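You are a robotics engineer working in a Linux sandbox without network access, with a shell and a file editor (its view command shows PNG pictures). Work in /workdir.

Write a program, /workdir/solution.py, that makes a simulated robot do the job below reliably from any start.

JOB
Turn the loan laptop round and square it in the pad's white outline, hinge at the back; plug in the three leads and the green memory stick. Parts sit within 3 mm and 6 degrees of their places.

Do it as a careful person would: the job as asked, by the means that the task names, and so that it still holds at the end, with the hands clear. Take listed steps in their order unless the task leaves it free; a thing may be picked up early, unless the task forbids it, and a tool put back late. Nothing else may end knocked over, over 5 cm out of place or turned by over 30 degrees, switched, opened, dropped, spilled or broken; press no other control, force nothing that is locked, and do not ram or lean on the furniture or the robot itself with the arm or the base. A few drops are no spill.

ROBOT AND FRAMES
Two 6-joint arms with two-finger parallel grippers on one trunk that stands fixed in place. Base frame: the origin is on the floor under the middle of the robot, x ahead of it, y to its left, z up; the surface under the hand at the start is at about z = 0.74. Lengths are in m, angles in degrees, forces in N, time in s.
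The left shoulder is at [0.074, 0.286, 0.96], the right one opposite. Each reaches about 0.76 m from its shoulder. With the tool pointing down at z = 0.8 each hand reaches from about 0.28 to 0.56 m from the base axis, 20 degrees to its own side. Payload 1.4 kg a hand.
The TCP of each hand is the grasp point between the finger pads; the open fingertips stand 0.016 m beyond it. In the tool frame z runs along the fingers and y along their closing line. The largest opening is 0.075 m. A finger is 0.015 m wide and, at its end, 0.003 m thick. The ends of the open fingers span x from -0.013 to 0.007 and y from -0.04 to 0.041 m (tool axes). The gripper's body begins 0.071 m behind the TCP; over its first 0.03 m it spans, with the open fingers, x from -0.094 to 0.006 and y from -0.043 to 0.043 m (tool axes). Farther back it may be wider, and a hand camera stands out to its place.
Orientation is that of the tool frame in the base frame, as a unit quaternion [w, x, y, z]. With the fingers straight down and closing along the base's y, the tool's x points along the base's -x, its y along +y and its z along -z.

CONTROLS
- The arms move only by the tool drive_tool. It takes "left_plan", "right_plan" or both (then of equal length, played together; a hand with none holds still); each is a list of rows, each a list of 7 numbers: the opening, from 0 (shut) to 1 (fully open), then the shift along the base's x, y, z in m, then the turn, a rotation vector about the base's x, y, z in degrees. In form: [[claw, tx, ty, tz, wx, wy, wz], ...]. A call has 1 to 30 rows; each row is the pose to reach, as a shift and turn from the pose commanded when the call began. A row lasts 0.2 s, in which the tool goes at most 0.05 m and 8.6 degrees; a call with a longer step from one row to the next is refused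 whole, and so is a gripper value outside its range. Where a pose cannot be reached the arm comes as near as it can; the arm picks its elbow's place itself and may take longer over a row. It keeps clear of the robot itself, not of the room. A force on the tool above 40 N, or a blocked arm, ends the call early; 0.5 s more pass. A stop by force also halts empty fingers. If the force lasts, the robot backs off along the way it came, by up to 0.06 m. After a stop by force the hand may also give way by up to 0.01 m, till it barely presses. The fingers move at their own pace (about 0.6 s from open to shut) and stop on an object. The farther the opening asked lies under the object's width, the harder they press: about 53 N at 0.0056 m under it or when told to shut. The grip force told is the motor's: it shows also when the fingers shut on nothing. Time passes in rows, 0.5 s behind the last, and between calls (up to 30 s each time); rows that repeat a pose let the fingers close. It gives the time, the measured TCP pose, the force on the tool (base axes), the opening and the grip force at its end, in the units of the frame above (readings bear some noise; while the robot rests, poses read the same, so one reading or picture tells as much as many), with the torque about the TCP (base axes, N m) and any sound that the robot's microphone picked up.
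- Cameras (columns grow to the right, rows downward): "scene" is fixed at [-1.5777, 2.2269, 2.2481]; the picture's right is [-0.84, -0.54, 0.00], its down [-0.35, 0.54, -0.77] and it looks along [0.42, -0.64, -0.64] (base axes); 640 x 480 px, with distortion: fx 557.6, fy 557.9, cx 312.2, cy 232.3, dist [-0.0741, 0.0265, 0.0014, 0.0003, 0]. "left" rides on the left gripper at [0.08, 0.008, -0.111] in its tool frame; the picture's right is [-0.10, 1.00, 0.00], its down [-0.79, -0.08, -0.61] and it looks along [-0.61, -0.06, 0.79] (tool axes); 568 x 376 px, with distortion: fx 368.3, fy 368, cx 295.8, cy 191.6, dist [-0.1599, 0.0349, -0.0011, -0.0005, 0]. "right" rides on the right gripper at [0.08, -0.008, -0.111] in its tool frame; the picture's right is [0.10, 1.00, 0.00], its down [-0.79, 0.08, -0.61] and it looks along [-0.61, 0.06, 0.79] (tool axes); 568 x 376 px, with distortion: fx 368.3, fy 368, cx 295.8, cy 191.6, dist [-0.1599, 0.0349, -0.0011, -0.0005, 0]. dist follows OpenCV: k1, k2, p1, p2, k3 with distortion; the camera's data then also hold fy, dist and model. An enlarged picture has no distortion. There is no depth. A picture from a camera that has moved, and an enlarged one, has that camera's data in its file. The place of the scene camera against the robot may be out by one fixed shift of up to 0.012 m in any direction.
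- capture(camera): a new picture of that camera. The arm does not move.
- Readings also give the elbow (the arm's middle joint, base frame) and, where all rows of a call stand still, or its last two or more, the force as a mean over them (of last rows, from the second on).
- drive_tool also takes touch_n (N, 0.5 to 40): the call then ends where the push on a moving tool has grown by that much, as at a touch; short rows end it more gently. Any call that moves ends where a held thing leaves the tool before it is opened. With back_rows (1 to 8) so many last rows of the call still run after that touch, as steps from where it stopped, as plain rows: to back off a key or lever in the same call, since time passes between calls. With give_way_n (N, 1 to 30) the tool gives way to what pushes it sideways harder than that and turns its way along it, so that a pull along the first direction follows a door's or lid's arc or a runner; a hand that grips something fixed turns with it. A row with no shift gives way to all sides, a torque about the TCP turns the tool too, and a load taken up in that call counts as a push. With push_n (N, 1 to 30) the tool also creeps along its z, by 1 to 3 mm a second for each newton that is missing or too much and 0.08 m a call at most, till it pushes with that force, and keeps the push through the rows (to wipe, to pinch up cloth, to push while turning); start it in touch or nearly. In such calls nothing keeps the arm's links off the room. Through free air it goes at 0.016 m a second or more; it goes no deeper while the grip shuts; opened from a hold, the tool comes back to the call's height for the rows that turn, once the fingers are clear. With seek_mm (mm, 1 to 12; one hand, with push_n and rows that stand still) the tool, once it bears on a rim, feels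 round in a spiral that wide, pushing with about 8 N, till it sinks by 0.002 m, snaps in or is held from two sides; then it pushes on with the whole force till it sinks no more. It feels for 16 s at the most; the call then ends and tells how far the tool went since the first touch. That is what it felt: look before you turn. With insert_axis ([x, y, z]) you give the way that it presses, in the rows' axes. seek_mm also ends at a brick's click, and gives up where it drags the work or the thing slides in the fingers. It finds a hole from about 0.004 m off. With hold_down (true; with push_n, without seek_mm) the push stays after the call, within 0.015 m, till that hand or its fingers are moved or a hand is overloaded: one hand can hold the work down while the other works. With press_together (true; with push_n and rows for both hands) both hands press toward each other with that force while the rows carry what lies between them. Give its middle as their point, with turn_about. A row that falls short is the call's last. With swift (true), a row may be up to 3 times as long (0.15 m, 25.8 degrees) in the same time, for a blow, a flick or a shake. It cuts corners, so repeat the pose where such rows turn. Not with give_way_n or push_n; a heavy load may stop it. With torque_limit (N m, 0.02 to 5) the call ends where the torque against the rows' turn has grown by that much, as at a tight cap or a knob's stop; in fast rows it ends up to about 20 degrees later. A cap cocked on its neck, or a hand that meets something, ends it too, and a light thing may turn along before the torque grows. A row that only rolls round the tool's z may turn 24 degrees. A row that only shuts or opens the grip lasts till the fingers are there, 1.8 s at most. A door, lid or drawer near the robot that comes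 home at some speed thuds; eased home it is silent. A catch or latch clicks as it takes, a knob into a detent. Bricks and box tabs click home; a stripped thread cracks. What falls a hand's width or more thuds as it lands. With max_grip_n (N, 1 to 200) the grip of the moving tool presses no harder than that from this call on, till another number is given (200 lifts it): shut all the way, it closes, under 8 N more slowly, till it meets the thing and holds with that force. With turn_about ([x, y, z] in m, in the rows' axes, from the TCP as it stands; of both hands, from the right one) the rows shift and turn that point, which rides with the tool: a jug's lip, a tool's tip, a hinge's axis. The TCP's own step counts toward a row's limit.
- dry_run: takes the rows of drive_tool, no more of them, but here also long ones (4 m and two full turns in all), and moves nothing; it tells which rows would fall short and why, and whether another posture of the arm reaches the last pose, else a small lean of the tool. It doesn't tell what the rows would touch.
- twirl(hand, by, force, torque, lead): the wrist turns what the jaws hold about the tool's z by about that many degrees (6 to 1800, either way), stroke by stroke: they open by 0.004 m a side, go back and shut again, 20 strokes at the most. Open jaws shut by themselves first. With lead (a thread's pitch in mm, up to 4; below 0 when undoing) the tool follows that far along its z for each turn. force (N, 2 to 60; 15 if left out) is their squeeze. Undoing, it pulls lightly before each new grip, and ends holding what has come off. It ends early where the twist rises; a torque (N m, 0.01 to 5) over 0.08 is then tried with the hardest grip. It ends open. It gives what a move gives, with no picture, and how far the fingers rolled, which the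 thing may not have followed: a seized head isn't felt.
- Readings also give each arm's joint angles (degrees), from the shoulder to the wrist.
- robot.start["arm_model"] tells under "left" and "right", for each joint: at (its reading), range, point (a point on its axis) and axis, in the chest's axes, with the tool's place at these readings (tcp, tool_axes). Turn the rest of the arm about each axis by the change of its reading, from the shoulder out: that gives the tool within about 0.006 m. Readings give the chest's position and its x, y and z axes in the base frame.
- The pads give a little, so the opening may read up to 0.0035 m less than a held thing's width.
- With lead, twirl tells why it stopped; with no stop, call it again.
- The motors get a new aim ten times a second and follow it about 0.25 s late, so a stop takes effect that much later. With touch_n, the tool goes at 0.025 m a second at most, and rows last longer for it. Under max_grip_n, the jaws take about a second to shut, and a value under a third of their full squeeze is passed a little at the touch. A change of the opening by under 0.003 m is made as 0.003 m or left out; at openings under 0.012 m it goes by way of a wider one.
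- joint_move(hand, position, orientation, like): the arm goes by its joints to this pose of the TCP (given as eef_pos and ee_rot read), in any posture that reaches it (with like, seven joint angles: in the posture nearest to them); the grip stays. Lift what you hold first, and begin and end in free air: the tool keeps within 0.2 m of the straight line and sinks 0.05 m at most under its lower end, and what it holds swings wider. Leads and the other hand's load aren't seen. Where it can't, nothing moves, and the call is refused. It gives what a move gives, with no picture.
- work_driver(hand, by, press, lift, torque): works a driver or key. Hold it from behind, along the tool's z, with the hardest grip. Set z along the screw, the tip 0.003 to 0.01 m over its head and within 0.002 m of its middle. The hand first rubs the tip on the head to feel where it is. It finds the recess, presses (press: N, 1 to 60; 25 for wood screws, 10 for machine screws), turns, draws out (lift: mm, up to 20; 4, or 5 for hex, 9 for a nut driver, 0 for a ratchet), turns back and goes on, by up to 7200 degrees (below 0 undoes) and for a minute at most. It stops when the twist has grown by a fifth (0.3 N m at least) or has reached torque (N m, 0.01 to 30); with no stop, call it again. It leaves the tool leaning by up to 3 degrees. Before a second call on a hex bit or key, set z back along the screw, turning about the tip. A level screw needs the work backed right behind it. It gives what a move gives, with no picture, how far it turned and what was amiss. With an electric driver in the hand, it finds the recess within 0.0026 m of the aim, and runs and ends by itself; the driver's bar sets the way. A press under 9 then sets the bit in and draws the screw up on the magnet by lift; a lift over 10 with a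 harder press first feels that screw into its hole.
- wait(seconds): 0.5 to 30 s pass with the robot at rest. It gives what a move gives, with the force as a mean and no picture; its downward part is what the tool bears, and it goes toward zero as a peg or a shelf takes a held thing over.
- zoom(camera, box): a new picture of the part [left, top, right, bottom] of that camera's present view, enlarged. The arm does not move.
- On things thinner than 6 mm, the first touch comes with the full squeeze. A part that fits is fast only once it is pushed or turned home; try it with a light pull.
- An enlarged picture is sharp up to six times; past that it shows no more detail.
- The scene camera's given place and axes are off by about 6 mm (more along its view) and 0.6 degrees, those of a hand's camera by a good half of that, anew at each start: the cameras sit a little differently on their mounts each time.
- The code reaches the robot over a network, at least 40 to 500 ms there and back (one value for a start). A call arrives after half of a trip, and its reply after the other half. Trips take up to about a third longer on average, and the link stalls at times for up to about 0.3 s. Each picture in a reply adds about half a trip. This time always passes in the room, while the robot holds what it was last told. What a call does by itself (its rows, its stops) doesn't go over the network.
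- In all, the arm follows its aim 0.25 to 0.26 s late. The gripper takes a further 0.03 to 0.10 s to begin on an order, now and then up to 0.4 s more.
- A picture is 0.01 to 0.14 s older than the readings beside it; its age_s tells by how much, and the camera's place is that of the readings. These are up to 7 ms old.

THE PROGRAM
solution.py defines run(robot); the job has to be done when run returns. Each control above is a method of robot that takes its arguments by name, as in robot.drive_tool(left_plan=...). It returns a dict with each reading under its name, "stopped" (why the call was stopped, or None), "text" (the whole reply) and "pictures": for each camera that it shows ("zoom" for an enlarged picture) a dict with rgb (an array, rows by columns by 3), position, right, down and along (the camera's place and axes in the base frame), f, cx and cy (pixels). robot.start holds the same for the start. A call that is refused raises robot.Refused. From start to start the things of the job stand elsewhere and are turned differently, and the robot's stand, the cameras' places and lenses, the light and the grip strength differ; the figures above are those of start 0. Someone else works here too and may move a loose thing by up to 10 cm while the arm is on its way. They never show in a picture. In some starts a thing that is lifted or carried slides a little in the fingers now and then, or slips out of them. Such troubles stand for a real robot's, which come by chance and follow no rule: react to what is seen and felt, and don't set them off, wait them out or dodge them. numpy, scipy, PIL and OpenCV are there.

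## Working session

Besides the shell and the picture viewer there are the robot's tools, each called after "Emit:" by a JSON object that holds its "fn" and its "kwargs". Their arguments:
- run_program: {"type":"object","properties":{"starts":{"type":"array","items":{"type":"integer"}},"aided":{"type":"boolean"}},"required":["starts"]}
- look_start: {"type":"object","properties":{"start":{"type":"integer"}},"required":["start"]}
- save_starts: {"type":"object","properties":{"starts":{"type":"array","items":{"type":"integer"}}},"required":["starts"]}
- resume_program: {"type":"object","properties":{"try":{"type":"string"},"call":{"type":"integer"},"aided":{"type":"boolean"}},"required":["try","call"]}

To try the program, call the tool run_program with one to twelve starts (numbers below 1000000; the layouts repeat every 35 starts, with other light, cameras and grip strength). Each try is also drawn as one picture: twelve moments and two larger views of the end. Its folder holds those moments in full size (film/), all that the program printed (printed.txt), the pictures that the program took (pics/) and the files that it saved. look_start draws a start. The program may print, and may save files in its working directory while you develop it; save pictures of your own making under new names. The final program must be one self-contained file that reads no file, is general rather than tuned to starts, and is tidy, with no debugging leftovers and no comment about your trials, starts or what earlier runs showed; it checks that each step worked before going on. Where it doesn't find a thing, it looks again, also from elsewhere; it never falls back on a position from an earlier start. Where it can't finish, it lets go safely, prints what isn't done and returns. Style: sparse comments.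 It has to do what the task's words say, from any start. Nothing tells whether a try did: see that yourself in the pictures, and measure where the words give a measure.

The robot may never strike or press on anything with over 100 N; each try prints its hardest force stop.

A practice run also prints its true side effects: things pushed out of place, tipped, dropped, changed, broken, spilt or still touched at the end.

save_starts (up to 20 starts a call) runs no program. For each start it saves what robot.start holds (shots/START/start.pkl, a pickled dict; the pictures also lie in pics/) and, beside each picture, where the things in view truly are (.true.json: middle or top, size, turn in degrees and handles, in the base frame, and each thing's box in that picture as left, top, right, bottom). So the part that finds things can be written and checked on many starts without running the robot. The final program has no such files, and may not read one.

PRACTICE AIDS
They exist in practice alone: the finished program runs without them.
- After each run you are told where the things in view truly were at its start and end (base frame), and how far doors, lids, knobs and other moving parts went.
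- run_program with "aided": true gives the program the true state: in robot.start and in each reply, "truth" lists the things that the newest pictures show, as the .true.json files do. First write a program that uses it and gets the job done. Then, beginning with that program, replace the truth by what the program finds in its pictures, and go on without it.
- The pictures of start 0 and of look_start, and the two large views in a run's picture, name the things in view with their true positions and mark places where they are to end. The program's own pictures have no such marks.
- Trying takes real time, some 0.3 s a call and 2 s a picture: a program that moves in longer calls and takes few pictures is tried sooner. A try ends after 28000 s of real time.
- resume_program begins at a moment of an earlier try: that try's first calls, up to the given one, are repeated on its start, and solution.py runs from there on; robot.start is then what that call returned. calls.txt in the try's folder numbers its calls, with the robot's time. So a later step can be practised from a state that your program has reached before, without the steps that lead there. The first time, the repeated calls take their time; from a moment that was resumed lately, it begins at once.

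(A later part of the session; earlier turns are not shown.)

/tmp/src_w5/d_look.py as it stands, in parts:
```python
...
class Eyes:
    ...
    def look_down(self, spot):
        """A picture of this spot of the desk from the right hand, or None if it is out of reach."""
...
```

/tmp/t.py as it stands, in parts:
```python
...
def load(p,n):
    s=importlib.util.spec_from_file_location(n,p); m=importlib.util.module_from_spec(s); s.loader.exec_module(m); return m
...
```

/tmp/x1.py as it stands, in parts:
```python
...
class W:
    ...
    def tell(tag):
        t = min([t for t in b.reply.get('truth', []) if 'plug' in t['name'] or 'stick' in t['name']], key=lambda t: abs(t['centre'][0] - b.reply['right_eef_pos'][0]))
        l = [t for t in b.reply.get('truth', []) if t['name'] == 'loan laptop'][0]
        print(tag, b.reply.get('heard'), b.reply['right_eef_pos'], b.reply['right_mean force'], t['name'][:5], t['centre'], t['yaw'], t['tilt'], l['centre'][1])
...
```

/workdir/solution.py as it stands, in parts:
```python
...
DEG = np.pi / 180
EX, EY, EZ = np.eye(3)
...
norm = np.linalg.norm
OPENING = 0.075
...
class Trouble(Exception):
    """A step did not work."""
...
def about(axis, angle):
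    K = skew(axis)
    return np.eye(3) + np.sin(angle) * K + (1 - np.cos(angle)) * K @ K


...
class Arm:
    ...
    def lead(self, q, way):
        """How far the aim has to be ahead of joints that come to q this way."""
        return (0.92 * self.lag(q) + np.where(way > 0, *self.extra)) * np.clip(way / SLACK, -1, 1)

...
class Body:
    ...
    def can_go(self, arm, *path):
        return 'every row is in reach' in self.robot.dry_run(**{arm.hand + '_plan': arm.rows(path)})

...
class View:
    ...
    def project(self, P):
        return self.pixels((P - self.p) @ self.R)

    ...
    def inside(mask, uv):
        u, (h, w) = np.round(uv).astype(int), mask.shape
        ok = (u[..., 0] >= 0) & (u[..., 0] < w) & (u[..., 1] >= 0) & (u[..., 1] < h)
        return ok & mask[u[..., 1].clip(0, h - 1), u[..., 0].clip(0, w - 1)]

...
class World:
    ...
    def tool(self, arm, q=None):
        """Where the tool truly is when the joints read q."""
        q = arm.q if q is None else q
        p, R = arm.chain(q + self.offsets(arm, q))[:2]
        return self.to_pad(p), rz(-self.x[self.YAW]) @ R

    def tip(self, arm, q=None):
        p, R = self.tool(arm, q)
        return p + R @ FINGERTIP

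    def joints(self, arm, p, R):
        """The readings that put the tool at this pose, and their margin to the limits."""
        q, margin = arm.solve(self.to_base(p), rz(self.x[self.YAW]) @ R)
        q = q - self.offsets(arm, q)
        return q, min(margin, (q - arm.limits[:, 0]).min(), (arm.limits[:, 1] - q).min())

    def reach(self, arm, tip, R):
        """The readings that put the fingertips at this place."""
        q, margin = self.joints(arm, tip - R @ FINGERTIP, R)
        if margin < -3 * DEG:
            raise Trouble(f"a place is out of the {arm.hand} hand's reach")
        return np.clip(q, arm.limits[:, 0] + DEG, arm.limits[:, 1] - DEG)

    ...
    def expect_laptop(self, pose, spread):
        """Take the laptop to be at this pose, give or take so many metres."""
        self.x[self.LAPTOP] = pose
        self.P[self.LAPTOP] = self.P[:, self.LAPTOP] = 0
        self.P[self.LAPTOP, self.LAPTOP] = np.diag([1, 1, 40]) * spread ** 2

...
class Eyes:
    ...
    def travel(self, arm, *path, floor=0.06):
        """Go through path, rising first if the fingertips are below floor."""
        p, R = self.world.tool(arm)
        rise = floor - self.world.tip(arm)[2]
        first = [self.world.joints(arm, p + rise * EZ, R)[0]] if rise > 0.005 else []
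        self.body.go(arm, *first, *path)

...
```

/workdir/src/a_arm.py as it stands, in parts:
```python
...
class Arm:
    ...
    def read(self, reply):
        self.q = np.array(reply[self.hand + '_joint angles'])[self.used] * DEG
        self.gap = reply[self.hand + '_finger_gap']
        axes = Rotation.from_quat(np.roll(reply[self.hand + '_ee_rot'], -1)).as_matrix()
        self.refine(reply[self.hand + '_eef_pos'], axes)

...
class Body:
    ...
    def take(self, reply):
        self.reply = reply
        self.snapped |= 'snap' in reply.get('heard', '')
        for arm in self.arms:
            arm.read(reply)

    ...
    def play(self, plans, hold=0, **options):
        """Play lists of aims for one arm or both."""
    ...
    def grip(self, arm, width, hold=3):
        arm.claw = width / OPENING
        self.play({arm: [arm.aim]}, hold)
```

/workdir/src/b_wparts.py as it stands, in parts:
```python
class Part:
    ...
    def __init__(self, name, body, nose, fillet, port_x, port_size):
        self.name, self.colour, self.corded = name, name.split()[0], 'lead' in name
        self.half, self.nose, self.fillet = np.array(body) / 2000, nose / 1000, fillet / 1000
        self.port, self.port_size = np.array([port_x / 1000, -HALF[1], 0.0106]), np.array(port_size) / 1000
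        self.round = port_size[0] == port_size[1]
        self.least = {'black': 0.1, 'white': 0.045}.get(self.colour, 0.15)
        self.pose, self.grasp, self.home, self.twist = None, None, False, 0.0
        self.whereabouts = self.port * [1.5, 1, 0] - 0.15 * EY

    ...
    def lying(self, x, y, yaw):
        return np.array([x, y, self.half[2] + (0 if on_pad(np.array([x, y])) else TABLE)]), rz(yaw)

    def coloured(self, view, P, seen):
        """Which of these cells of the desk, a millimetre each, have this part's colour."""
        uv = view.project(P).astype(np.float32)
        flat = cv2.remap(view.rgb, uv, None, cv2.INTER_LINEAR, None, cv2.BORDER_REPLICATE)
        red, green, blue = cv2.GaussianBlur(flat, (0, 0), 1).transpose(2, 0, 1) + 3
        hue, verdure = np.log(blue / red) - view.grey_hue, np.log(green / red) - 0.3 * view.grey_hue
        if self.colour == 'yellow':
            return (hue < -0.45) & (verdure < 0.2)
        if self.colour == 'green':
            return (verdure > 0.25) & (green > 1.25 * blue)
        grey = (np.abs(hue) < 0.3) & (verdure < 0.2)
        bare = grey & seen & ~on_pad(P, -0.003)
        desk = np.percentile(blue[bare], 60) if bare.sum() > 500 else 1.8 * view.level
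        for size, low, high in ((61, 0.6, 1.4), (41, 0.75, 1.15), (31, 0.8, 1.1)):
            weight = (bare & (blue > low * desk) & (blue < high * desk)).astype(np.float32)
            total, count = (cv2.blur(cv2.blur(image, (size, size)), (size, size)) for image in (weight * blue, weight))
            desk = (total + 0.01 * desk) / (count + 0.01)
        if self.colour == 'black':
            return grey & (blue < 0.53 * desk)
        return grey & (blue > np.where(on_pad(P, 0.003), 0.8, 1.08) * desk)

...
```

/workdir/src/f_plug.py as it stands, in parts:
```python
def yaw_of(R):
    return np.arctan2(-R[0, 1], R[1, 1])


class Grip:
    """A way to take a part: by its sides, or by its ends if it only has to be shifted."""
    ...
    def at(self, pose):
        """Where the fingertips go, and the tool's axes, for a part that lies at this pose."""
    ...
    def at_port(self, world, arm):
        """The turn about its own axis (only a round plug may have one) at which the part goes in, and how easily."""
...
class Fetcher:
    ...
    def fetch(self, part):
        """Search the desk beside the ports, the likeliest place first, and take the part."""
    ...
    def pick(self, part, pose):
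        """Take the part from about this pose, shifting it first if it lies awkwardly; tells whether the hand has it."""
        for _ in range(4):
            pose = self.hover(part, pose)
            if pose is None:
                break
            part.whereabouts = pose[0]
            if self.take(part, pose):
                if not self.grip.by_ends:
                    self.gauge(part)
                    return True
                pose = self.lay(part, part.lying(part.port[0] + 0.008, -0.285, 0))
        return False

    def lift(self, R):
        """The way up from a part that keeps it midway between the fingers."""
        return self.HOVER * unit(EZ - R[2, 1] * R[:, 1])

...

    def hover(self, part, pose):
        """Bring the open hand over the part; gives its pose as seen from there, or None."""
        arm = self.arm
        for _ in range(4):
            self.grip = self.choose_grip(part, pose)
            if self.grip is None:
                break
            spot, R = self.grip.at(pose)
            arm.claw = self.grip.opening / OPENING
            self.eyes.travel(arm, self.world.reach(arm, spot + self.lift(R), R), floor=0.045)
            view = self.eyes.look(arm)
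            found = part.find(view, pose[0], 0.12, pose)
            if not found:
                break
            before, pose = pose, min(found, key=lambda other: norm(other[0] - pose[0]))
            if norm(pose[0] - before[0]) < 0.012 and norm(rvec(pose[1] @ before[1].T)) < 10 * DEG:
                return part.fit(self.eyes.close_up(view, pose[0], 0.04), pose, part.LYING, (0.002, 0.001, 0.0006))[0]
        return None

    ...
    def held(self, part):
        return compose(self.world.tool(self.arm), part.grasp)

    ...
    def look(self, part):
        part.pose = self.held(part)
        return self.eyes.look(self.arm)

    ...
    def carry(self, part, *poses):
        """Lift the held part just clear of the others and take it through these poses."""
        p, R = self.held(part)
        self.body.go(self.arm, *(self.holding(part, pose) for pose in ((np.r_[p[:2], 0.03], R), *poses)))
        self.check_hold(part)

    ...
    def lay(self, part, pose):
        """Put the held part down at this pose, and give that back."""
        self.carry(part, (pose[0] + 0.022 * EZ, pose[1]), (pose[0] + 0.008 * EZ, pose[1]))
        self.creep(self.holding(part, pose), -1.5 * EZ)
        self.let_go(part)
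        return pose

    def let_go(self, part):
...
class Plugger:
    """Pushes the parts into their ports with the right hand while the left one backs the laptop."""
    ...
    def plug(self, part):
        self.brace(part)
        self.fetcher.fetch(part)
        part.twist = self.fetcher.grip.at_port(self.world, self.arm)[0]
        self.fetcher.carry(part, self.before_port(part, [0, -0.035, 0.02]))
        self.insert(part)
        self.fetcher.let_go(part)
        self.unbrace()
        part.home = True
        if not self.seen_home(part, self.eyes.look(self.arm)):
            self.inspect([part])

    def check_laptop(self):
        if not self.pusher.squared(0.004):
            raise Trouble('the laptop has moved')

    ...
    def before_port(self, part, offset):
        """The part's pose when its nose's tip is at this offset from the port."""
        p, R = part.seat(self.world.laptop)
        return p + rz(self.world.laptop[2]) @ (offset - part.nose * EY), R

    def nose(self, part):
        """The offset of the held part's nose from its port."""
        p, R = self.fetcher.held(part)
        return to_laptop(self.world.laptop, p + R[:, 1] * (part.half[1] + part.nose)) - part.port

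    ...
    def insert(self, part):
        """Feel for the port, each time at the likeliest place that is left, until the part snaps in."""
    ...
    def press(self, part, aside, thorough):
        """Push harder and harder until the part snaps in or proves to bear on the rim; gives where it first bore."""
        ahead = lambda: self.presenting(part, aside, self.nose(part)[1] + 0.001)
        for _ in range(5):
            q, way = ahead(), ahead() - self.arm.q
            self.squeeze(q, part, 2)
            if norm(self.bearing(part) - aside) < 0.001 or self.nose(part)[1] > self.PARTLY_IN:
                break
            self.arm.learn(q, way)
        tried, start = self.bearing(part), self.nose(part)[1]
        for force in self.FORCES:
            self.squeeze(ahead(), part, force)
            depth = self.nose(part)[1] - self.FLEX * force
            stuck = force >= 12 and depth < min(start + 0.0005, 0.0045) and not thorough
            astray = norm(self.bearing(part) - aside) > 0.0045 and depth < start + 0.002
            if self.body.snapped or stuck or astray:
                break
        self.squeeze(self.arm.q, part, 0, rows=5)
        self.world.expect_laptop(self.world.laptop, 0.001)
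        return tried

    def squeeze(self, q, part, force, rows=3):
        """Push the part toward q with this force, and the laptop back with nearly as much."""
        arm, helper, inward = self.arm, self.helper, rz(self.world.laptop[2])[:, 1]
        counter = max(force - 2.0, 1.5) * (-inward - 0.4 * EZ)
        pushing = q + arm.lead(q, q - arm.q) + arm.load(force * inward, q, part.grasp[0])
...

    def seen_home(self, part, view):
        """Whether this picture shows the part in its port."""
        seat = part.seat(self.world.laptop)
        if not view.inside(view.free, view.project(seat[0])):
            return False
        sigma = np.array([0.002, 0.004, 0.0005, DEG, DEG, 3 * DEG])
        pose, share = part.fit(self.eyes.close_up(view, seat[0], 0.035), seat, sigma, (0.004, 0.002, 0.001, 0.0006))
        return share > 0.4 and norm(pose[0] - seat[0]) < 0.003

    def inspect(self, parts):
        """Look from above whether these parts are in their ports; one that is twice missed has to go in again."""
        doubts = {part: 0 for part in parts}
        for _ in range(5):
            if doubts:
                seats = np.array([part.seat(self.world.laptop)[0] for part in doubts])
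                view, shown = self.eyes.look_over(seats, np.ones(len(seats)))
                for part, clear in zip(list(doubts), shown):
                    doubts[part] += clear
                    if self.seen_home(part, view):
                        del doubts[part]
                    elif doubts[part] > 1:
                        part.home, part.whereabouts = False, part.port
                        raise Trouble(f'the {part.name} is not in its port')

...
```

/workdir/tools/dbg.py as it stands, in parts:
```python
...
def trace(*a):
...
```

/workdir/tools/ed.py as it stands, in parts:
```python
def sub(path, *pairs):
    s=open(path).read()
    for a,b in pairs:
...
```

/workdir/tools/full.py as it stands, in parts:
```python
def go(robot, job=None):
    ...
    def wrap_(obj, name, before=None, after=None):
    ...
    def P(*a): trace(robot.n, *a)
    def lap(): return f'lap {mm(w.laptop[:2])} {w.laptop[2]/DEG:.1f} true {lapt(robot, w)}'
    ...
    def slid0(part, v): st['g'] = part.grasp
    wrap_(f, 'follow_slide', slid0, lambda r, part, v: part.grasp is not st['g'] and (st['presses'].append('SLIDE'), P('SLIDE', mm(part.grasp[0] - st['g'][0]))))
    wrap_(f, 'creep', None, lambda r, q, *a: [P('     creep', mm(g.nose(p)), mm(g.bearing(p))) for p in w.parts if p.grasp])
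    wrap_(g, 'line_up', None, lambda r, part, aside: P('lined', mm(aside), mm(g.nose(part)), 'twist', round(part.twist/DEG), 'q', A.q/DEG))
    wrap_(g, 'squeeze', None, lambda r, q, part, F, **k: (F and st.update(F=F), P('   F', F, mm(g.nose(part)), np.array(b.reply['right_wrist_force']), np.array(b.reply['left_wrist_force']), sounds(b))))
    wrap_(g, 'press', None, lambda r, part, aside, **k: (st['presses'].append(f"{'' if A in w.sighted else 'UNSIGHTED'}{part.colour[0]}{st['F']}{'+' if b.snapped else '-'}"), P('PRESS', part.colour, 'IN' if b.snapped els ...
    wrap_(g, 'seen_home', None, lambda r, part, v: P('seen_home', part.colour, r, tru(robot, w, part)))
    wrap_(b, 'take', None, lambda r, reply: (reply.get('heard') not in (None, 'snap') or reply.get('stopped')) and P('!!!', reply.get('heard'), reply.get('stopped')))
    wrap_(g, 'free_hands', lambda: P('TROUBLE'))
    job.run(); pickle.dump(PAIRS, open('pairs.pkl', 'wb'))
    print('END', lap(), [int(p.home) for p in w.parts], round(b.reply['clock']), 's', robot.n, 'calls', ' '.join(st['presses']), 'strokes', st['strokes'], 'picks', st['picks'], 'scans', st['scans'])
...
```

Emit:
{"fn": "resume_program", "kwargs": {"try": "048_start413", "call": 217, "aided": true}}

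```text
start 413: the program ran to its end; ended at 354 s after 8 calls; force stops 0; side effects: loan screen is still touched; picture: runs/058_start413/film.png
truly, at the start (base frame, m): loan laptop middle [0.448, 0.441, 0.751], turned -65.0 degrees; black power plug middle [0.505, -0.078, 0.746], turned -6.0 degrees; yellow network plug middle [0.468, -0.054, 0.746], turned -4.0 degrees; white screen plug middle [0.405, -0.043, 0.745], turned 7.0 degrees; loan laptop lid middle [0.447, 0.44, 0.764], turned to -0.0 degrees (shut 0.0, open 110.0); white screen lead middle [0.546, -0.202, 0.743]; yellow network lead middle [0.588, -0.162, 0.743]
truly, at the end (base frame, m): loan laptop middle [0.42, 0.238, 0.751], turned -90.0 degrees; black power plug middle [0.504, 0.061, 0.752], turned 2.0 degrees; yellow network plug middle [0.451, 0.063, 0.752], turned 1.0 degrees; white screen plug middle [0.399, 0.058, 0.752], turned -1.0 degrees; loan laptop lid middle [0.419, 0.238, 0.764], turned to -0.0 degrees (shut 0.0, open 110.0); yellow network lead middle [0.579, -0.086, 0.744]; white screen lead middle [0.535, -0.133, 0.744]; black power lead middle [0.62, -0.04, 0.745]; loan desk leaflet middle [0.775, 0.39, 0.873], turned -90.0 degrees
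truly, parts that move: loan laptop lid turns from 0 (shut) to 110 (open) degrees: -0 at the start, -0 to -0 on the way, -0 at the end
-2 None [0.4049, 0.0585, 0.7638] [1.05, 1.19, 1.3] white [0.397, 0.066, 0.752] 0.0 90 0.245
-4 None [0.4054, 0.0575, 0.7633] [1.31, 3.8, 1.45] white [0.397, 0.066, 0.752] 0.0 90 0.245
-5 None [0.4051, 0.0565, 0.763] [0.86, 4.23, 2.3] white [0.397, 0.066, 0.752] 0.0 90 0.245
-6 None [0.4046, 0.0558, 0.7628] [-0.06, 4.83, 2.03] white [0.397, 0.066, 0.752] 0.0 90 0.245
-7 None [0.4045, 0.0554, 0.7626] [0.08, 5.33, 2.21] white [0.397, 0.066, 0.752] 0.0 90 0.245
-8 None [0.4044, 0.0549, 0.7626] [1.11, 7.17, 2.53] white [0.397, 0.066, 0.752] 0.0 90 0.245
-10 None [0.4057, 0.0467, 0.7628] [0.19, 6.59, 4.33] white [0.399, 0.058, 0.752] -1.0 89 0.238
```

```bash
cd /workdir && echo "(8,16,0,-2,-4,-5,-6,-7,-8,-10)" > tools/forces.txt
```

```text
(no output)
```

Emit:
{"fn": "resume_program", "kwargs": {"try": "048_start413", "call": 217, "aided": true}}

```text
start 413: the program ran to its end; ended at 360 s after 11 calls; force stops 0; side effects: loan screen is still touched; picture: runs/059_start413/film.png
truly, at the start (base frame, m): loan laptop middle [0.448, 0.441, 0.751], turned -65.0 degrees; black power plug middle [0.505, -0.078, 0.746], turned -6.0 degrees; yellow network plug middle [0.468, -0.054, 0.746], turned -4.0 degrees; white screen plug middle [0.405, -0.043, 0.745], turned 7.0 degrees; loan laptop lid middle [0.447, 0.44, 0.764], turned to -0.0 degrees (shut 0.0, open 110.0); white screen lead middle [0.546, -0.202, 0.743]; yellow network lead middle [0.588, -0.162, 0.743]
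truly, at the end (base frame, m): loan laptop middle [0.419, 0.235, 0.751], turned -89.0 degrees; black power plug middle [0.504, 0.06, 0.752], turned 2.0 degrees; yellow network plug middle [0.452, 0.061, 0.752], turned 2.0 degrees; white screen plug middle [0.399, 0.057, 0.752], turned -1.0 degrees; loan laptop lid middle [0.418, 0.235, 0.764], turned to -0.0 degrees (shut 0.0, open 110.0); yellow network lead middle [0.579, -0.087, 0.744]; white screen lead middle [0.535, -0.134, 0.744]; black power lead middle [0.62, -0.042, 0.745]; loan desk leaflet middle [0.775, 0.39, 0.873], turned -90.0 degrees
truly, parts that move: loan laptop lid turns from 0 (shut) to 110 (open) degrees: -0 at the start, -0 to -0 on the way, -0 at the end
8 None [0.4037, 0.0634, 0.7649] [0.45, -6.94, 0.06] white [0.397, 0.066, 0.752] 0.0 90 0.245
16 None [0.404, 0.0672, 0.7659] [1.19, -13.27, -3.74] white [0.397, 0.067, 0.752] 0.0 90 0.245
0 None [0.4032, 0.0621, 0.7641] [1.18, 0.59, -0.57] white [0.397, 0.067, 0.752] 0.0 90 0.245
-2 None [0.405, 0.0596, 0.7638] [1.61, 1.96, 0.89] white [0.397, 0.067, 0.752] 0.0 90 0.245
-4 None [0.4053, 0.0584, 0.7634] [0.92, 3.48, 1.34] white [0.397, 0.067, 0.752] 0.0 90 0.245
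-5 None [0.4052, 0.0577, 0.7632] [0.81, 4.25, 1.6] white [0.397, 0.067, 0.752] 0.0 90 0.245
-6 None [0.4046, 0.0567, 0.7628] [-0.88, 4.31, 1.35] white [0.397, 0.067, 0.752] 0.0 90 0.245
-7 None [0.4045, 0.0563, 0.7627] [-0.02, 5.66, 1.83] white [0.397, 0.067, 0.752] 0.0 90 0.245
-8 None [0.4046, 0.0559, 0.7624] [1.26, 7.19, 2.94] white [0.397, 0.067, 0.752] 0.0 90 0.245
-10 None [0.4061, 0.0455, 0.7629] [0.33, 6.59, 4.54] white [0.399, 0.057, 0.752] -1.0 89 0.235
```

```bash
cd /workdir && cat >> /tmp/x1.py <<'EOF'
    b.play({A: [A.q]}, hold=2); b.grip(A, 0.036); tell('open')
    for _ in range(5):
        b.take(robot.wait(seconds=30)); tell('wait')
EOF
echo "()" > tools/forces.txt; ./build /tmp/x1.py
```

```text
(no output)
```

Emit:
{"fn": "resume_program", "kwargs": {"try": "048_start413", "call": 217, "aided": true}}

```text
start 413: the program ran to its end; ended at 499 s after 8 calls; force stops 0; side effects: loan laptop lid is still touched; picture: runs/060_start413/film.png
truly, at the start (base frame, m): loan laptop middle [0.448, 0.441, 0.751], turned -65.0 degrees; black power plug middle [0.505, -0.078, 0.746], turned -6.0 degrees; yellow network plug middle [0.468, -0.054, 0.746], turned -4.0 degrees; white screen plug middle [0.405, -0.043, 0.745], turned 7.0 degrees; loan laptop lid middle [0.447, 0.44, 0.764], turned to -0.0 degrees (shut 0.0, open 110.0); white screen lead middle [0.546, -0.202, 0.743]; yellow network lead middle [0.588, -0.162, 0.743]
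truly, at the end (base frame, m): loan laptop middle [0.42, 0.245, 0.751], turned -90.0 degrees; black power plug middle [0.502, 0.068, 0.752], turned 2.0 degrees; yellow network plug middle [0.449, 0.07, 0.752], turned 1.0 degrees; white screen plug middle [0.399, 0.066, 0.751], turned 7.0 degrees; loan laptop lid middle [0.419, 0.245, 0.764], turned to -0.0 degrees (shut 0.0, open 110.0); yellow network lead middle [0.579, -0.08, 0.744]; white screen lead middle [0.537, -0.129, 0.743]; black power lead middle [0.621, -0.034, 0.745]; loan desk leaflet middle [0.775, 0.39, 0.873], turned -90.0 degrees
truly, parts that move: loan laptop lid turns from 0 (shut) to 110 (open) degrees: -0 at the start, -0 to -0 on the way, -0 at the end
open None [0.4035, 0.0607, 0.7639] [0.68, 0.49, 0.37] white [0.397, 0.066, 0.752] 1.0 90 0.245
wait None [0.4035, 0.0606, 0.7639] [0.65, 0.43, 0.0] white [0.398, 0.066, 0.751] 4.0 92 0.245
wait None [0.4035, 0.0606, 0.7639] [0.67, 0.46, -0.01] white [0.399, 0.066, 0.751] 5.0 92 0.245
wait None [0.4035, 0.0606, 0.7639] [0.62, 0.45, -0.04] white [0.399, 0.066, 0.751] 6.0 92 0.245
wait None [0.4035, 0.0606, 0.7639] [0.65, 0.43, -0.03] white [0.399, 0.066, 0.751] 7.0 92 0.245
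wait None [0.4034, 0.0606, 0.7639] [0.62, 0.43, -0.01] white [0.399, 0.066, 0.751] 7.0 92 0.245
```

Emit:
{"fn": "resume_program", "kwargs": {"try": "048_start413", "call": 111, "aided": true}}

```text
start 413: the program ran to its end; ended at 353 s after 8 calls; force stops 0; side effects: loan laptop lid is still touched; picture: runs/061_start413/film.png
truly, at the start (base frame, m): loan laptop middle [0.448, 0.441, 0.751], turned -65.0 degrees; black power plug middle [0.505, -0.078, 0.746], turned -6.0 degrees; yellow network plug middle [0.468, -0.054, 0.746], turned -4.0 degrees; white screen plug middle [0.405, -0.043, 0.745], turned 7.0 degrees; loan laptop lid middle [0.447, 0.44, 0.764], turned to -0.0 degrees (shut 0.0, open 110.0); white screen lead middle [0.546, -0.202, 0.743]; yellow network lead middle [0.588, -0.162, 0.743]
truly, at the end (base frame, m): loan laptop middle [0.42, 0.245, 0.751], turned -90.0 degrees; black power plug middle [0.502, 0.068, 0.752], turned 1.0 degrees; yellow network plug middle [0.468, -0.054, 0.746], turned -4.0 degrees; white screen plug middle [0.405, -0.043, 0.745], turned 7.0 degrees; black power lead middle [0.621, -0.033, 0.745]; loan laptop lid middle [0.419, 0.246, 0.764], turned to -0.0 degrees (shut 0.0, open 110.0); yellow network lead middle [0.588, -0.162, 0.743]; white screen lead middle [0.546, -0.202, 0.743]; loan desk leaflet middle [0.775, 0.39, 0.873], turned -90.0 degrees
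truly, parts that move: loan laptop lid turns from 0 (shut) to 110 (open) degrees: -0 at the start, -0 to -0 on the way, -0 at the end
open None [0.5069, 0.0577, 0.7603] [0.77, 0.12, 0.1] black [0.501, 0.068, 0.752] 0.0 90 0.246
wait None [0.5069, 0.0577, 0.7603] [1.17, 0.64, -0.05] black [0.501, 0.068, 0.752] 1.0 90 0.246
wait None [0.5068, 0.0577, 0.7603] [1.23, 0.65, -0.04] black [0.501, 0.068, 0.752] 1.0 90 0.246
wait None [0.5068, 0.0577, 0.7603] [1.18, 0.64, -0.08] black [0.501, 0.068, 0.752] 1.0 90 0.246
wait None [0.5068, 0.0576, 0.7602] [1.19, 0.67, -0.03] black [0.501, 0.068, 0.752] 1.0 90 0.246
wait None [0.5068, 0.0576, 0.7602] [1.14, 0.66, -0.03] black [0.502, 0.068, 0.752] 1.0 90 0.245
```

```bash
cd /workdir && echo "(8,16,22,26,0)" > tools/forces.txt
```

```text
(no output)
```

Emit:
{"fn": "resume_program", "kwargs": {"try": "048_start413", "call": 111, "aided": true}}

```text
start 413: the program ran to its end; ended at 363 s after 13 calls; force stops 0; side effects: loan laptop lid is still touched; picture: runs/062_start413/film.png
truly, at the start (base frame, m): loan laptop middle [0.448, 0.441, 0.751], turned -65.0 degrees; black power plug middle [0.505, -0.078, 0.746], turned -6.0 degrees; yellow network plug middle [0.468, -0.054, 0.746], turned -4.0 degrees; white screen plug middle [0.405, -0.043, 0.745], turned 7.0 degrees; loan laptop lid middle [0.447, 0.44, 0.764], turned to -0.0 degrees (shut 0.0, open 110.0); white screen lead middle [0.546, -0.202, 0.743]; yellow network lead middle [0.588, -0.162, 0.743]
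truly, at the end (base frame, m): loan laptop middle [0.42, 0.246, 0.751], turned -90.0 degrees; black power plug middle [0.502, 0.068, 0.752], turned 1.0 degrees; yellow network plug middle [0.468, -0.054, 0.746], turned -4.0 degrees; white screen plug middle [0.405, -0.043, 0.745], turned 7.0 degrees; black power lead middle [0.621, -0.033, 0.745]; loan laptop lid middle [0.419, 0.246, 0.764], turned to -0.0 degrees (shut 0.0, open 110.0); yellow network lead middle [0.588, -0.162, 0.743]; white screen lead middle [0.546, -0.202, 0.743]; loan desk leaflet middle [0.775, 0.39, 0.873], turned -90.0 degrees
truly, parts that move: loan laptop lid turns from 0 (shut) to 110 (open) degrees: -0 at the start, -0 to -0 on the way, -0 at the end
8 None [0.5068, 0.0611, 0.7616] [0.04, -7.75, 0.86] black [0.501, 0.068, 0.752] 0.0 90 0.246
16 None [0.5068, 0.0641, 0.7631] [-1.28, -15.86, 0.29] black [0.501, 0.068, 0.752] 0.0 90 0.246
22 None [0.507, 0.0664, 0.7639] [0.12, -21.2, -0.98] black [0.501, 0.068, 0.752] 0.0 90 0.246
26 None [0.5074, 0.0682, 0.7646] [-0.78, -25.38, -0.92] black [0.501, 0.068, 0.752] 0.0 90 0.246
0 None [0.507, 0.0589, 0.7606] [0.38, -1.43, 0.43] black [0.501, 0.069, 0.752] 0.0 90 0.246
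open None [0.507, 0.0581, 0.7603] [-0.63, -0.52, -0.02] black [0.501, 0.069, 0.752] 0.0 90 0.246
wait None [0.507, 0.0581, 0.7604] [-0.98, -0.6, 0.11] black [0.501, 0.068, 0.752] 1.0 90 0.246
wait None [0.507, 0.0581, 0.7604] [-0.92, -0.62, 0.04] black [0.501, 0.068, 0.752] 1.0 90 0.246
wait None [0.507, 0.0581, 0.7604] [-0.96, -0.7, 0.09] black [0.502, 0.068, 0.752] 1.0 90 0.246
wait None [0.507, 0.0581, 0.7604] [-0.95, -0.58, 0.05] black [0.502, 0.068, 0.752] 1.0 90 0.246
wait None [0.507, 0.0581, 0.7604] [-0.98, -0.63, 0.09] black [0.502, 0.068, 0.752] 1.0 90 0.246
```

```bash
cd /workdir && cat runs/04[45]_*/printed.txt | grep END | sed 's/.*calls//' ; cat > /tmp/s.py <<'EOF'
import glob,re,numpy as np,pickle
np.set_printoptions(precision=1,suppress=True,linewidth=200)
R={}
for f in sorted(glob.glob('/workdir/runs/04[0-5]_*/trace.txt')):
    L=open(f).read().split('\n'); last=None
    for i,l in enumerate(L):
        if 'seen_home' in l and L[i-1].strip().startswith('fit'):
            n=[float(x) for x in re.findall(r'-?\d+\.?\d*',L[i-1])]; c=L[i-1].split()[2]
            first=any('PRESS '+c in k for k in L[i-4:i])
            R.setdefault((c,first),[]).append(n[1:])
for k,v in sorted(R.items()):
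    v=np.array(v); print(k,len(v)); print('  share',np.percentile(v[:,0],[0,5,25,50])*100); g=v[v[:,0]>0.4]; print('  mean',g[:,1:].mean(0),'sd',g[:,1:].std(0),'min',g[:,1:].min(0),'max',g[:,1:].max(0))
for d in sorted(glob.glob('/workdir/runs/04[0-5]_*')):
    s=int(d.split('start')[1])
    if s%35 in (7,12,25,32):
        try: log=pickle.load(open(d+'/log.pkl','rb'))
        except Exception: continue
        out=[]
        for n,kw,r in log:
            for t in r.get('truth') or []:
                if t['name']=='black power plug' and t['centre'][2]>0.75:
                    e=(tuple(t['foot_top_z']),t['yaw'],t['tilt'])
                    if not out or out[-1][1]!=e: out.append((r.get('clock'),e))
        print(s,s%35,out[-5:])
EOF
python3 /tmp/s.py
```

```text
 b12+ y12+ w12- w12+ g18+ strokes 5 picks 4 scans 5
 b15+ y15+ w12+ g15+ strokes 11 picks 5 scans 5
 b15+ y12- y12+ w15+ g12+ strokes 4 picks 4 scans 5
 b15+ y15+ w12+ g15+ strokes 11 picks 4 scans 5
 b12+ y15+ w12+ g12+ strokes 8 picks 4 scans 5
 b12+ y12- y15+ w12+ g15+ strokes 15 picks 4 scans 5
 b12+ y15+ w12+ g15+ strokes 11 picks 4 scans 5
 b12+ y15+ w9+ g15+ strokes 6 picks 4 scans 7
 b12+ y15+ w12+ g12- g12- g15+ strokes 6 picks 4 scans 5
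 b18+ y15+ w9+ g12+ strokes 7 picks 5 scans 5
 b12+ y15+ w9+ g12+ strokes 11 picks 5 scans 5
 b15+ y15+ w12+ g12+ strokes 10 picks 4 scans 6
 b15+ y15+ w12+ g12+ strokes 6 picks 4 scans 5
 b12+ y15+ w12+ g9+ strokes 5 picks 5 scans 6
 b18+ y15+ w9+ g15+ strokes 6 picks 4 scans 5
 b12+ y15+ w15+ g18+ strokes 10 picks 4 scans 6
 b12+ y15+ w9+ g15+ strokes 5 picks 4 scans 5
 b18+ y15+ w15+ g12- g15+ strokes 8 picks 4 scans 5
 b12+ y15+ w9+ g12- g12- g12+ strokes 6 picks 5 scans 5
 b15+ y15+ w12+ g12+ strokes 11 picks 4 scans 6
 b12+ y12+ w15+ g12+ strokes 10 picks 4 scans 5
 b18+ y15+ w15+ g12+ strokes 11 picks 4 scans 5
 b15+ y15+ w12+ g15+ strokes 9 picks 4 scans 5
 b18+ y15+ w12+ g15+ strokes 16 picks 5 scans 6
('black', False) 25
  share [46.  47.8 53.  59. ]
  mean [ 1.4 -0.1  0.1 -0.2 -0.   1.7] sd [0.5 0.6 0.  0.2 0.  1.1] min [ 0.  -1.3 -0.  -0.6 -0.1 -1.5] max [2.2 1.1 0.1 0.1 0.1 3. ]
('black', True) 24
  share [44. 53. 68. 80.]
  mean [-0.   0.8 -0.1 -0.1  0.3  0.9] sd [0.3 1.  0.1 0.1 0.2 0.6] min [-0.4 -0.6 -0.2 -0.4 -0.3 -0. ] max [ 0.8  4.3 -0.   0.1  0.6  2.3]
('green', False) 24
  share [56.  69.6 82.7 87.5]
  mean [ 0.6 -1.1 -0.   0.1 -0.1  0.2] sd [0.3 0.5 0.1 0.2 0.3 0.4] min [-0.2 -1.9 -0.2 -0.1 -1.1 -0.3] max [1.4 0.2 0.2 1.  0.6 1.2]
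('green', True) 24
  share [80.  84.  86.8 99. ]
  mean [-0.1 -0.9 -0.1  1.1  0.3  0.2] sd [0.2 0.6 0.2 0.4 0.4 0.3] min [-0.4 -2.6 -0.4  0.2 -0.3 -0.2] max [ 0.6 -0.2  0.2  1.5  1.   1. ]
('white', False) 24
  share [74.  76.5 81.8 84. ]
  mean [ 0.8 -1.1 -0.1  0.  -0.2 -0.2] sd [0.3 0.5 0.  0.2 0.2 0.2] min [ 0.1 -2.3 -0.2 -0.4 -0.7 -0.8] max [1.3 0.  0.  0.2 0.1 0.2]
('white', True) 24
  share [92.  94.2 96.8 99. ]
  mean [ 0.1  0.2  0.  -0.4 -0.4  0.1] sd [0.1 0.2 0.1 0.1 0.2 0.2] min [-0.2 -0.2 -0.1 -0.5 -0.8 -0.2] max [ 0.3  0.6  0.2 -0.1 -0.1  0.6]
('yellow', False) 24
  share [77.  79.3 87.2 89. ]
  mean [ 1.2 -0.3 -0.1 -0.1 -0.1  0.5] sd [0.4 0.4 0.1 0.2 0.1 0.6] min [ 0.  -0.7 -0.3 -0.6 -0.5 -1.1] max [1.7 0.6 0.1 0.2 0.1 1.6]
('yellow', True) 24
  share [84.  88.8 96.  98. ]
  mean [-0.1  0.8 -0.1 -0.2  0.1  0.3] sd [0.1 0.2 0.1 0.2 0.3 0.2] min [-0.4  0.3 -0.4 -0.5 -0.2 -0.2] max [ 0.2  1.1 -0.   0.2  0.7  0.7]
312 32 [(178.9, ((0.745, 0.759), 1.0, 90)), (190.1, ((0.745, 0.759), 2.0, 90)), (227.0, ((0.745, 0.76), 2.0, 90)), (250.8, ((0.745, 0.76), 3.0, 90)), (None, ((0.745, 0.76), 4.0, 90))]
322 7 [(329.3, ((0.744, 0.76), 2.0, 89)), (333.8, ((0.744, 0.761), 2.0, 89)), (None, ((0.744, 0.761), 3.0, 89)), (495.7, ((0.744, 0.761), 3.0, 90)), (504.3, ((0.744, 0.76), 3.0, 90))]
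327 12 [(317.8, ((0.744, 0.76), 1.0, 90)), (346.7, ((0.744, 0.76), 2.0, 90)), (None, ((0.744, 0.76), 3.0, 90)), (400.9, ((0.744, 0.76), 3.0, 89)), (504.2, ((0.744, 0.76), 3.0, 90))]
```

```bash
cd /workdir && cat > /tmp/s.py <<'EOF'
import glob,re,numpy as np,cv2
ims=[]
for d in sorted(glob.glob('/workdir/runs/04[45]_*')):
    L=[l.split() for l in open(d+'/trace.txt') if l.strip().startswith('fit')]
    i=[k for k,l in enumerate(L) if l[2]=='black'][-1]
    im=cv2.imread(f'{d}/fits{i//20}.png'); k=i%20
    ims.append((float(L[i][3]),im[k//4*282:k//4*282+282,k%4*426:k%4*426+426]))
ims=[i for _,i in sorted(ims,key=lambda a:a[0])][:8]
cv2.imwrite('/tmp/v.png',np.vstack([np.hstack(ims[i:i+4]) for i in (0,4)]))
EOF
python3 /tmp/s.py
```

```text
(no output)
```

View /tmp/v.png

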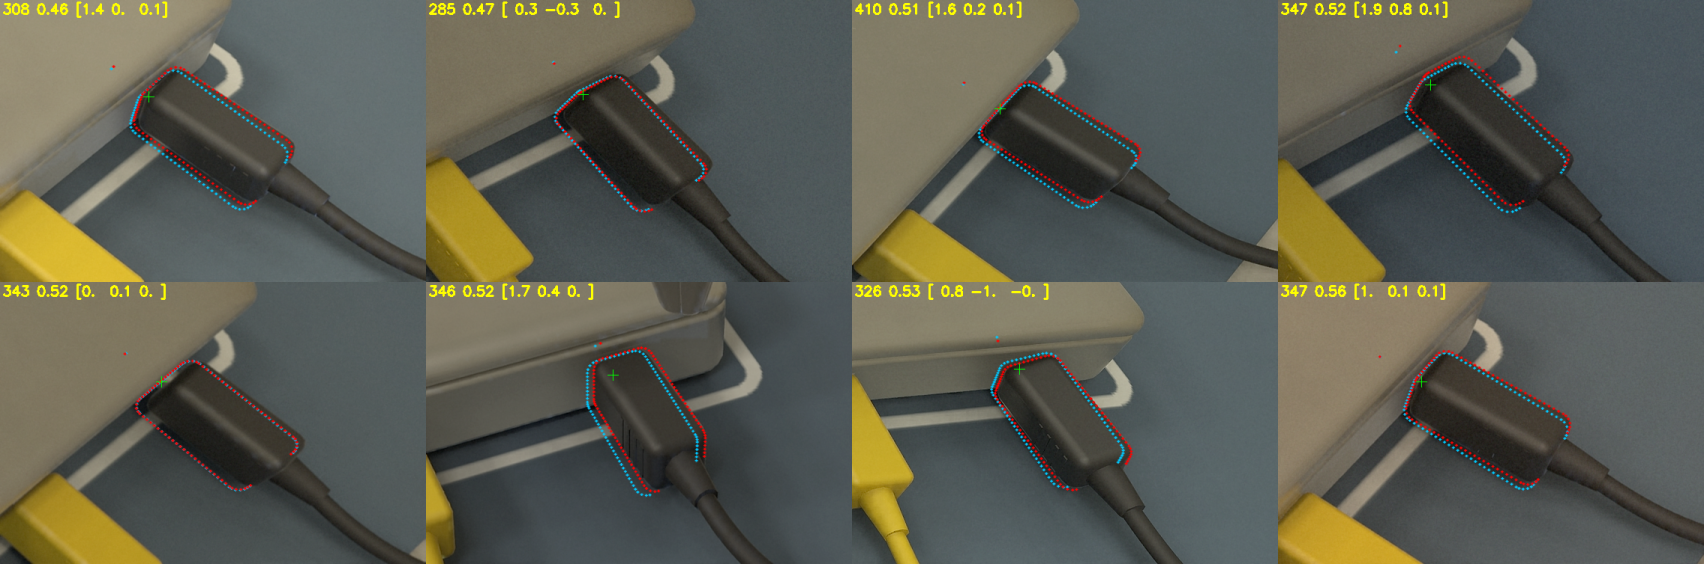

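```bash
cd /workdir && cat > /tmp/e2.py <<'EOF'
from ed import *
sub('src/b_wparts.py',
("self.pose, self.grasp, self.home, self.twist = None, None, False, 0.0","self.pose, self.grasp, self.snapped, self.home, self.twist = None, None, False, False, 0.0"),
("""    def coloured(self""","""    def handy_pose(self):
        return self.lying(self.port[0] + 0.008, -0.285, 0)

    def coloured(self"""))
sub('src/f_plug.py',
("pose = self.lay(part, part.lying(part.port[0] + 0.008, -0.285, 0))","pose = self.lay(part, part.handy_pose())"),
('''    def hover(self, part, pose):
        """Bring the open hand over the part; gives its pose as seen from there, or None."""
        arm = self.arm
''','''    def look_down(self, pose):
        """Bring the open hand over a part at this pose, and look."""
        spot, R = self.grip.at(pose)
        self.arm.claw = self.grip.opening / OPENING
        self.eyes.travel(self.arm, self.world.reach(self.arm, spot + self.lift(R), R), floor=0.045)
        return self.eyes.look(self.arm)

    def hover(self, part, pose):
        """Follow the part with the open hand; gives its pose as seen from over it, or None."""
'''),
('''            spot, R = self.grip.at(pose)
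            arm.claw = self.grip.opening / OPENING
            self.eyes.travel(arm, self.world.reach(arm, spot + self.lift(R), R), floor=0.045)
            view = self.eyes.look(arm)
''','''            view = self.look_down(pose)
'''),
('''        self.fetcher.fetch(part)
        part.twist = self.fetcher.grip.at_port(self.world, self.arm)[0]
        self.fetcher.carry(part, self.before_port(part, [0, -0.035, 0.02]))
        self.insert(part)
        self.fetcher.let_go(part)
''','''        if part.snapped and self.retake(part):
            self.press_on(part, self.FORCES)
        else:
            self.fetcher.fetch(part)
            part.snapped, part.twist = False, self.fetcher.grip.at_port(self.world, self.arm)[0]
            self.fetcher.carry(part, self.before_port(part, [0, -0.035, 0.02]))
            self.insert(part)
            part.snapped = True
        if part.round:
            self.level(part)
        self.fetcher.let_go(part)
'''),
('''    def check_laptop(self):
''','''    def retake(self, part):
        """Take hold of a part that still sticks in its port; tells whether the hand has it."""
        fetcher = self.fetcher
        fetcher.grip = Grip(part, 38, -Grip(part, 38).at_port(self.world, self.arm)[0] / DEG)
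        view = fetcher.look_down(part.seat(self.world.laptop))
        pose = None if part in view.ports else self.in_port(part, view)
        taken = pose is not None and fetcher.take(part, pose)
        fetcher.source = part.handy_pose()
        return taken

    def check_laptop(self):
'''),
('''        self.squeeze(self.arm.q, part, 0, rows=5)
        self.world.expect_laptop(self.world.laptop, 0.001)
        return tried
''','''        # the snap may come just before the part is home
        self.press_on(part, (force + 3, min(force + 6, 30)) if self.body.snapped else ())
        return tried

    def press_on(self, part, forces):
        """Push straight on with each of these forces, then ease off."""
        for force in forces:
            self.squeeze(self.arm.q, part, force)
        self.squeeze(self.arm.q, part, 0, rows=5)
        self.world.expect_laptop(self.world.laptop, 0.001)
'''),
('''    def seen_home(self, part, view):
        """Whether this picture shows the part in its port."""
        seat = part.seat(self.world.laptop)
        if not view.inside(view.free, view.project(seat[0])):
            return False
''','''    def level(self, part):
        """Roll a round plug that had to go in turned back upright, as far as the arm reaches."""
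        body, world, arm = self.body, self.world, self.arm
        twist = lambda: -np.arcsin(world.tool(arm)[1][2, 1])
        middle, (p, R) = self.fetcher.held(part)[0], world.tool(arm)
        turns = (about(EY, angle) for angle in np.arange(0, twist(), 0.5 * DEG))
        path = (world.joints(arm, middle + turn @ (p - middle), turn @ R) for turn in turns)
        aims = [q + arm.lead(q, q - arm.q) for q, margin in path if margin > -3 * DEG]
        while len(aims) > 4 and not body.can_go(arm, aims[-1]):
            aims.pop()
        if len(aims) > 4:
            body.play({arm: aims}, hold=2)
        part.twist = twist()

    def in_port(self, part, view):
        """The part's pose if this picture shows it in its port, home or not."""
        seat = part.seat(self.world.laptop)
        if not view.inside(view.free, view.project(seat[0])):
            return None
'''),
('''        return share > 0.4 and norm(pose[0] - seat[0]) < 0.003
''','''        return pose if share > 0.35 else None

    def seen_home(self, part, view):
        pose, (p, R) = self.in_port(part, view), part.seat(self.world.laptop)
        return pose is not None and norm(pose[0] - p) < 0.003 and abs(yaw_of(pose[1]) - yaw_of(R)) < 5 * DEG
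'''),
('''"""Look from above whether these parts are in their ports; one that is twice missed has to go in again."""''',
 '''"""Look from above whether these parts are home; one that is twice seen not to be has to go in again."""'''),
("is not in its port')","is not home in its port')"),
)
sub('tools/full.py',
("    wrap_(g, 'free_hands'","""    wrap_(g, 'retake', None, lambda r, part: P('RETAKE', part.colour, r, A.gap, mm(w.tip(A)), tru(robot, w, part)))
    def lev(part): t = robot.truth.get(NAMES[0], {}); P('level', round(-np.arcsin(w.tool(A)[1][2, 1]) / DEG, 1), mm(g.nose(part)), A.q / DEG, b.reply['right_wrist_force'], t.get('foot_top_z'), tru(robot, w, part), lap())
    wrap_(g, 'level', lev, lambda r, part: (lev(part), st['presses'].append(f'tw{part.twist/DEG:.1f}')))
    wrap_(g, 'free_hands'"""))
EOF
./py /tmp/e2.py && cat > /tmp/hook.py <<'EOF'

_inspect = Plugger.inspect
FORCED = set()
def inspect(self, parts):
    _inspect(self, parts)
    if len(parts) == 4 and not FORCED:
        for p in parts: FORCED.add(p); p.home = False; p.whereabouts = p.port
        raise Trouble('forced retake')
Plugger.inspect = inspect
EOF
./mk /tmp/hook.py && python3 -c "import ast;ast.parse(open('solution.py').read())"
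```

```text
(no output)
```

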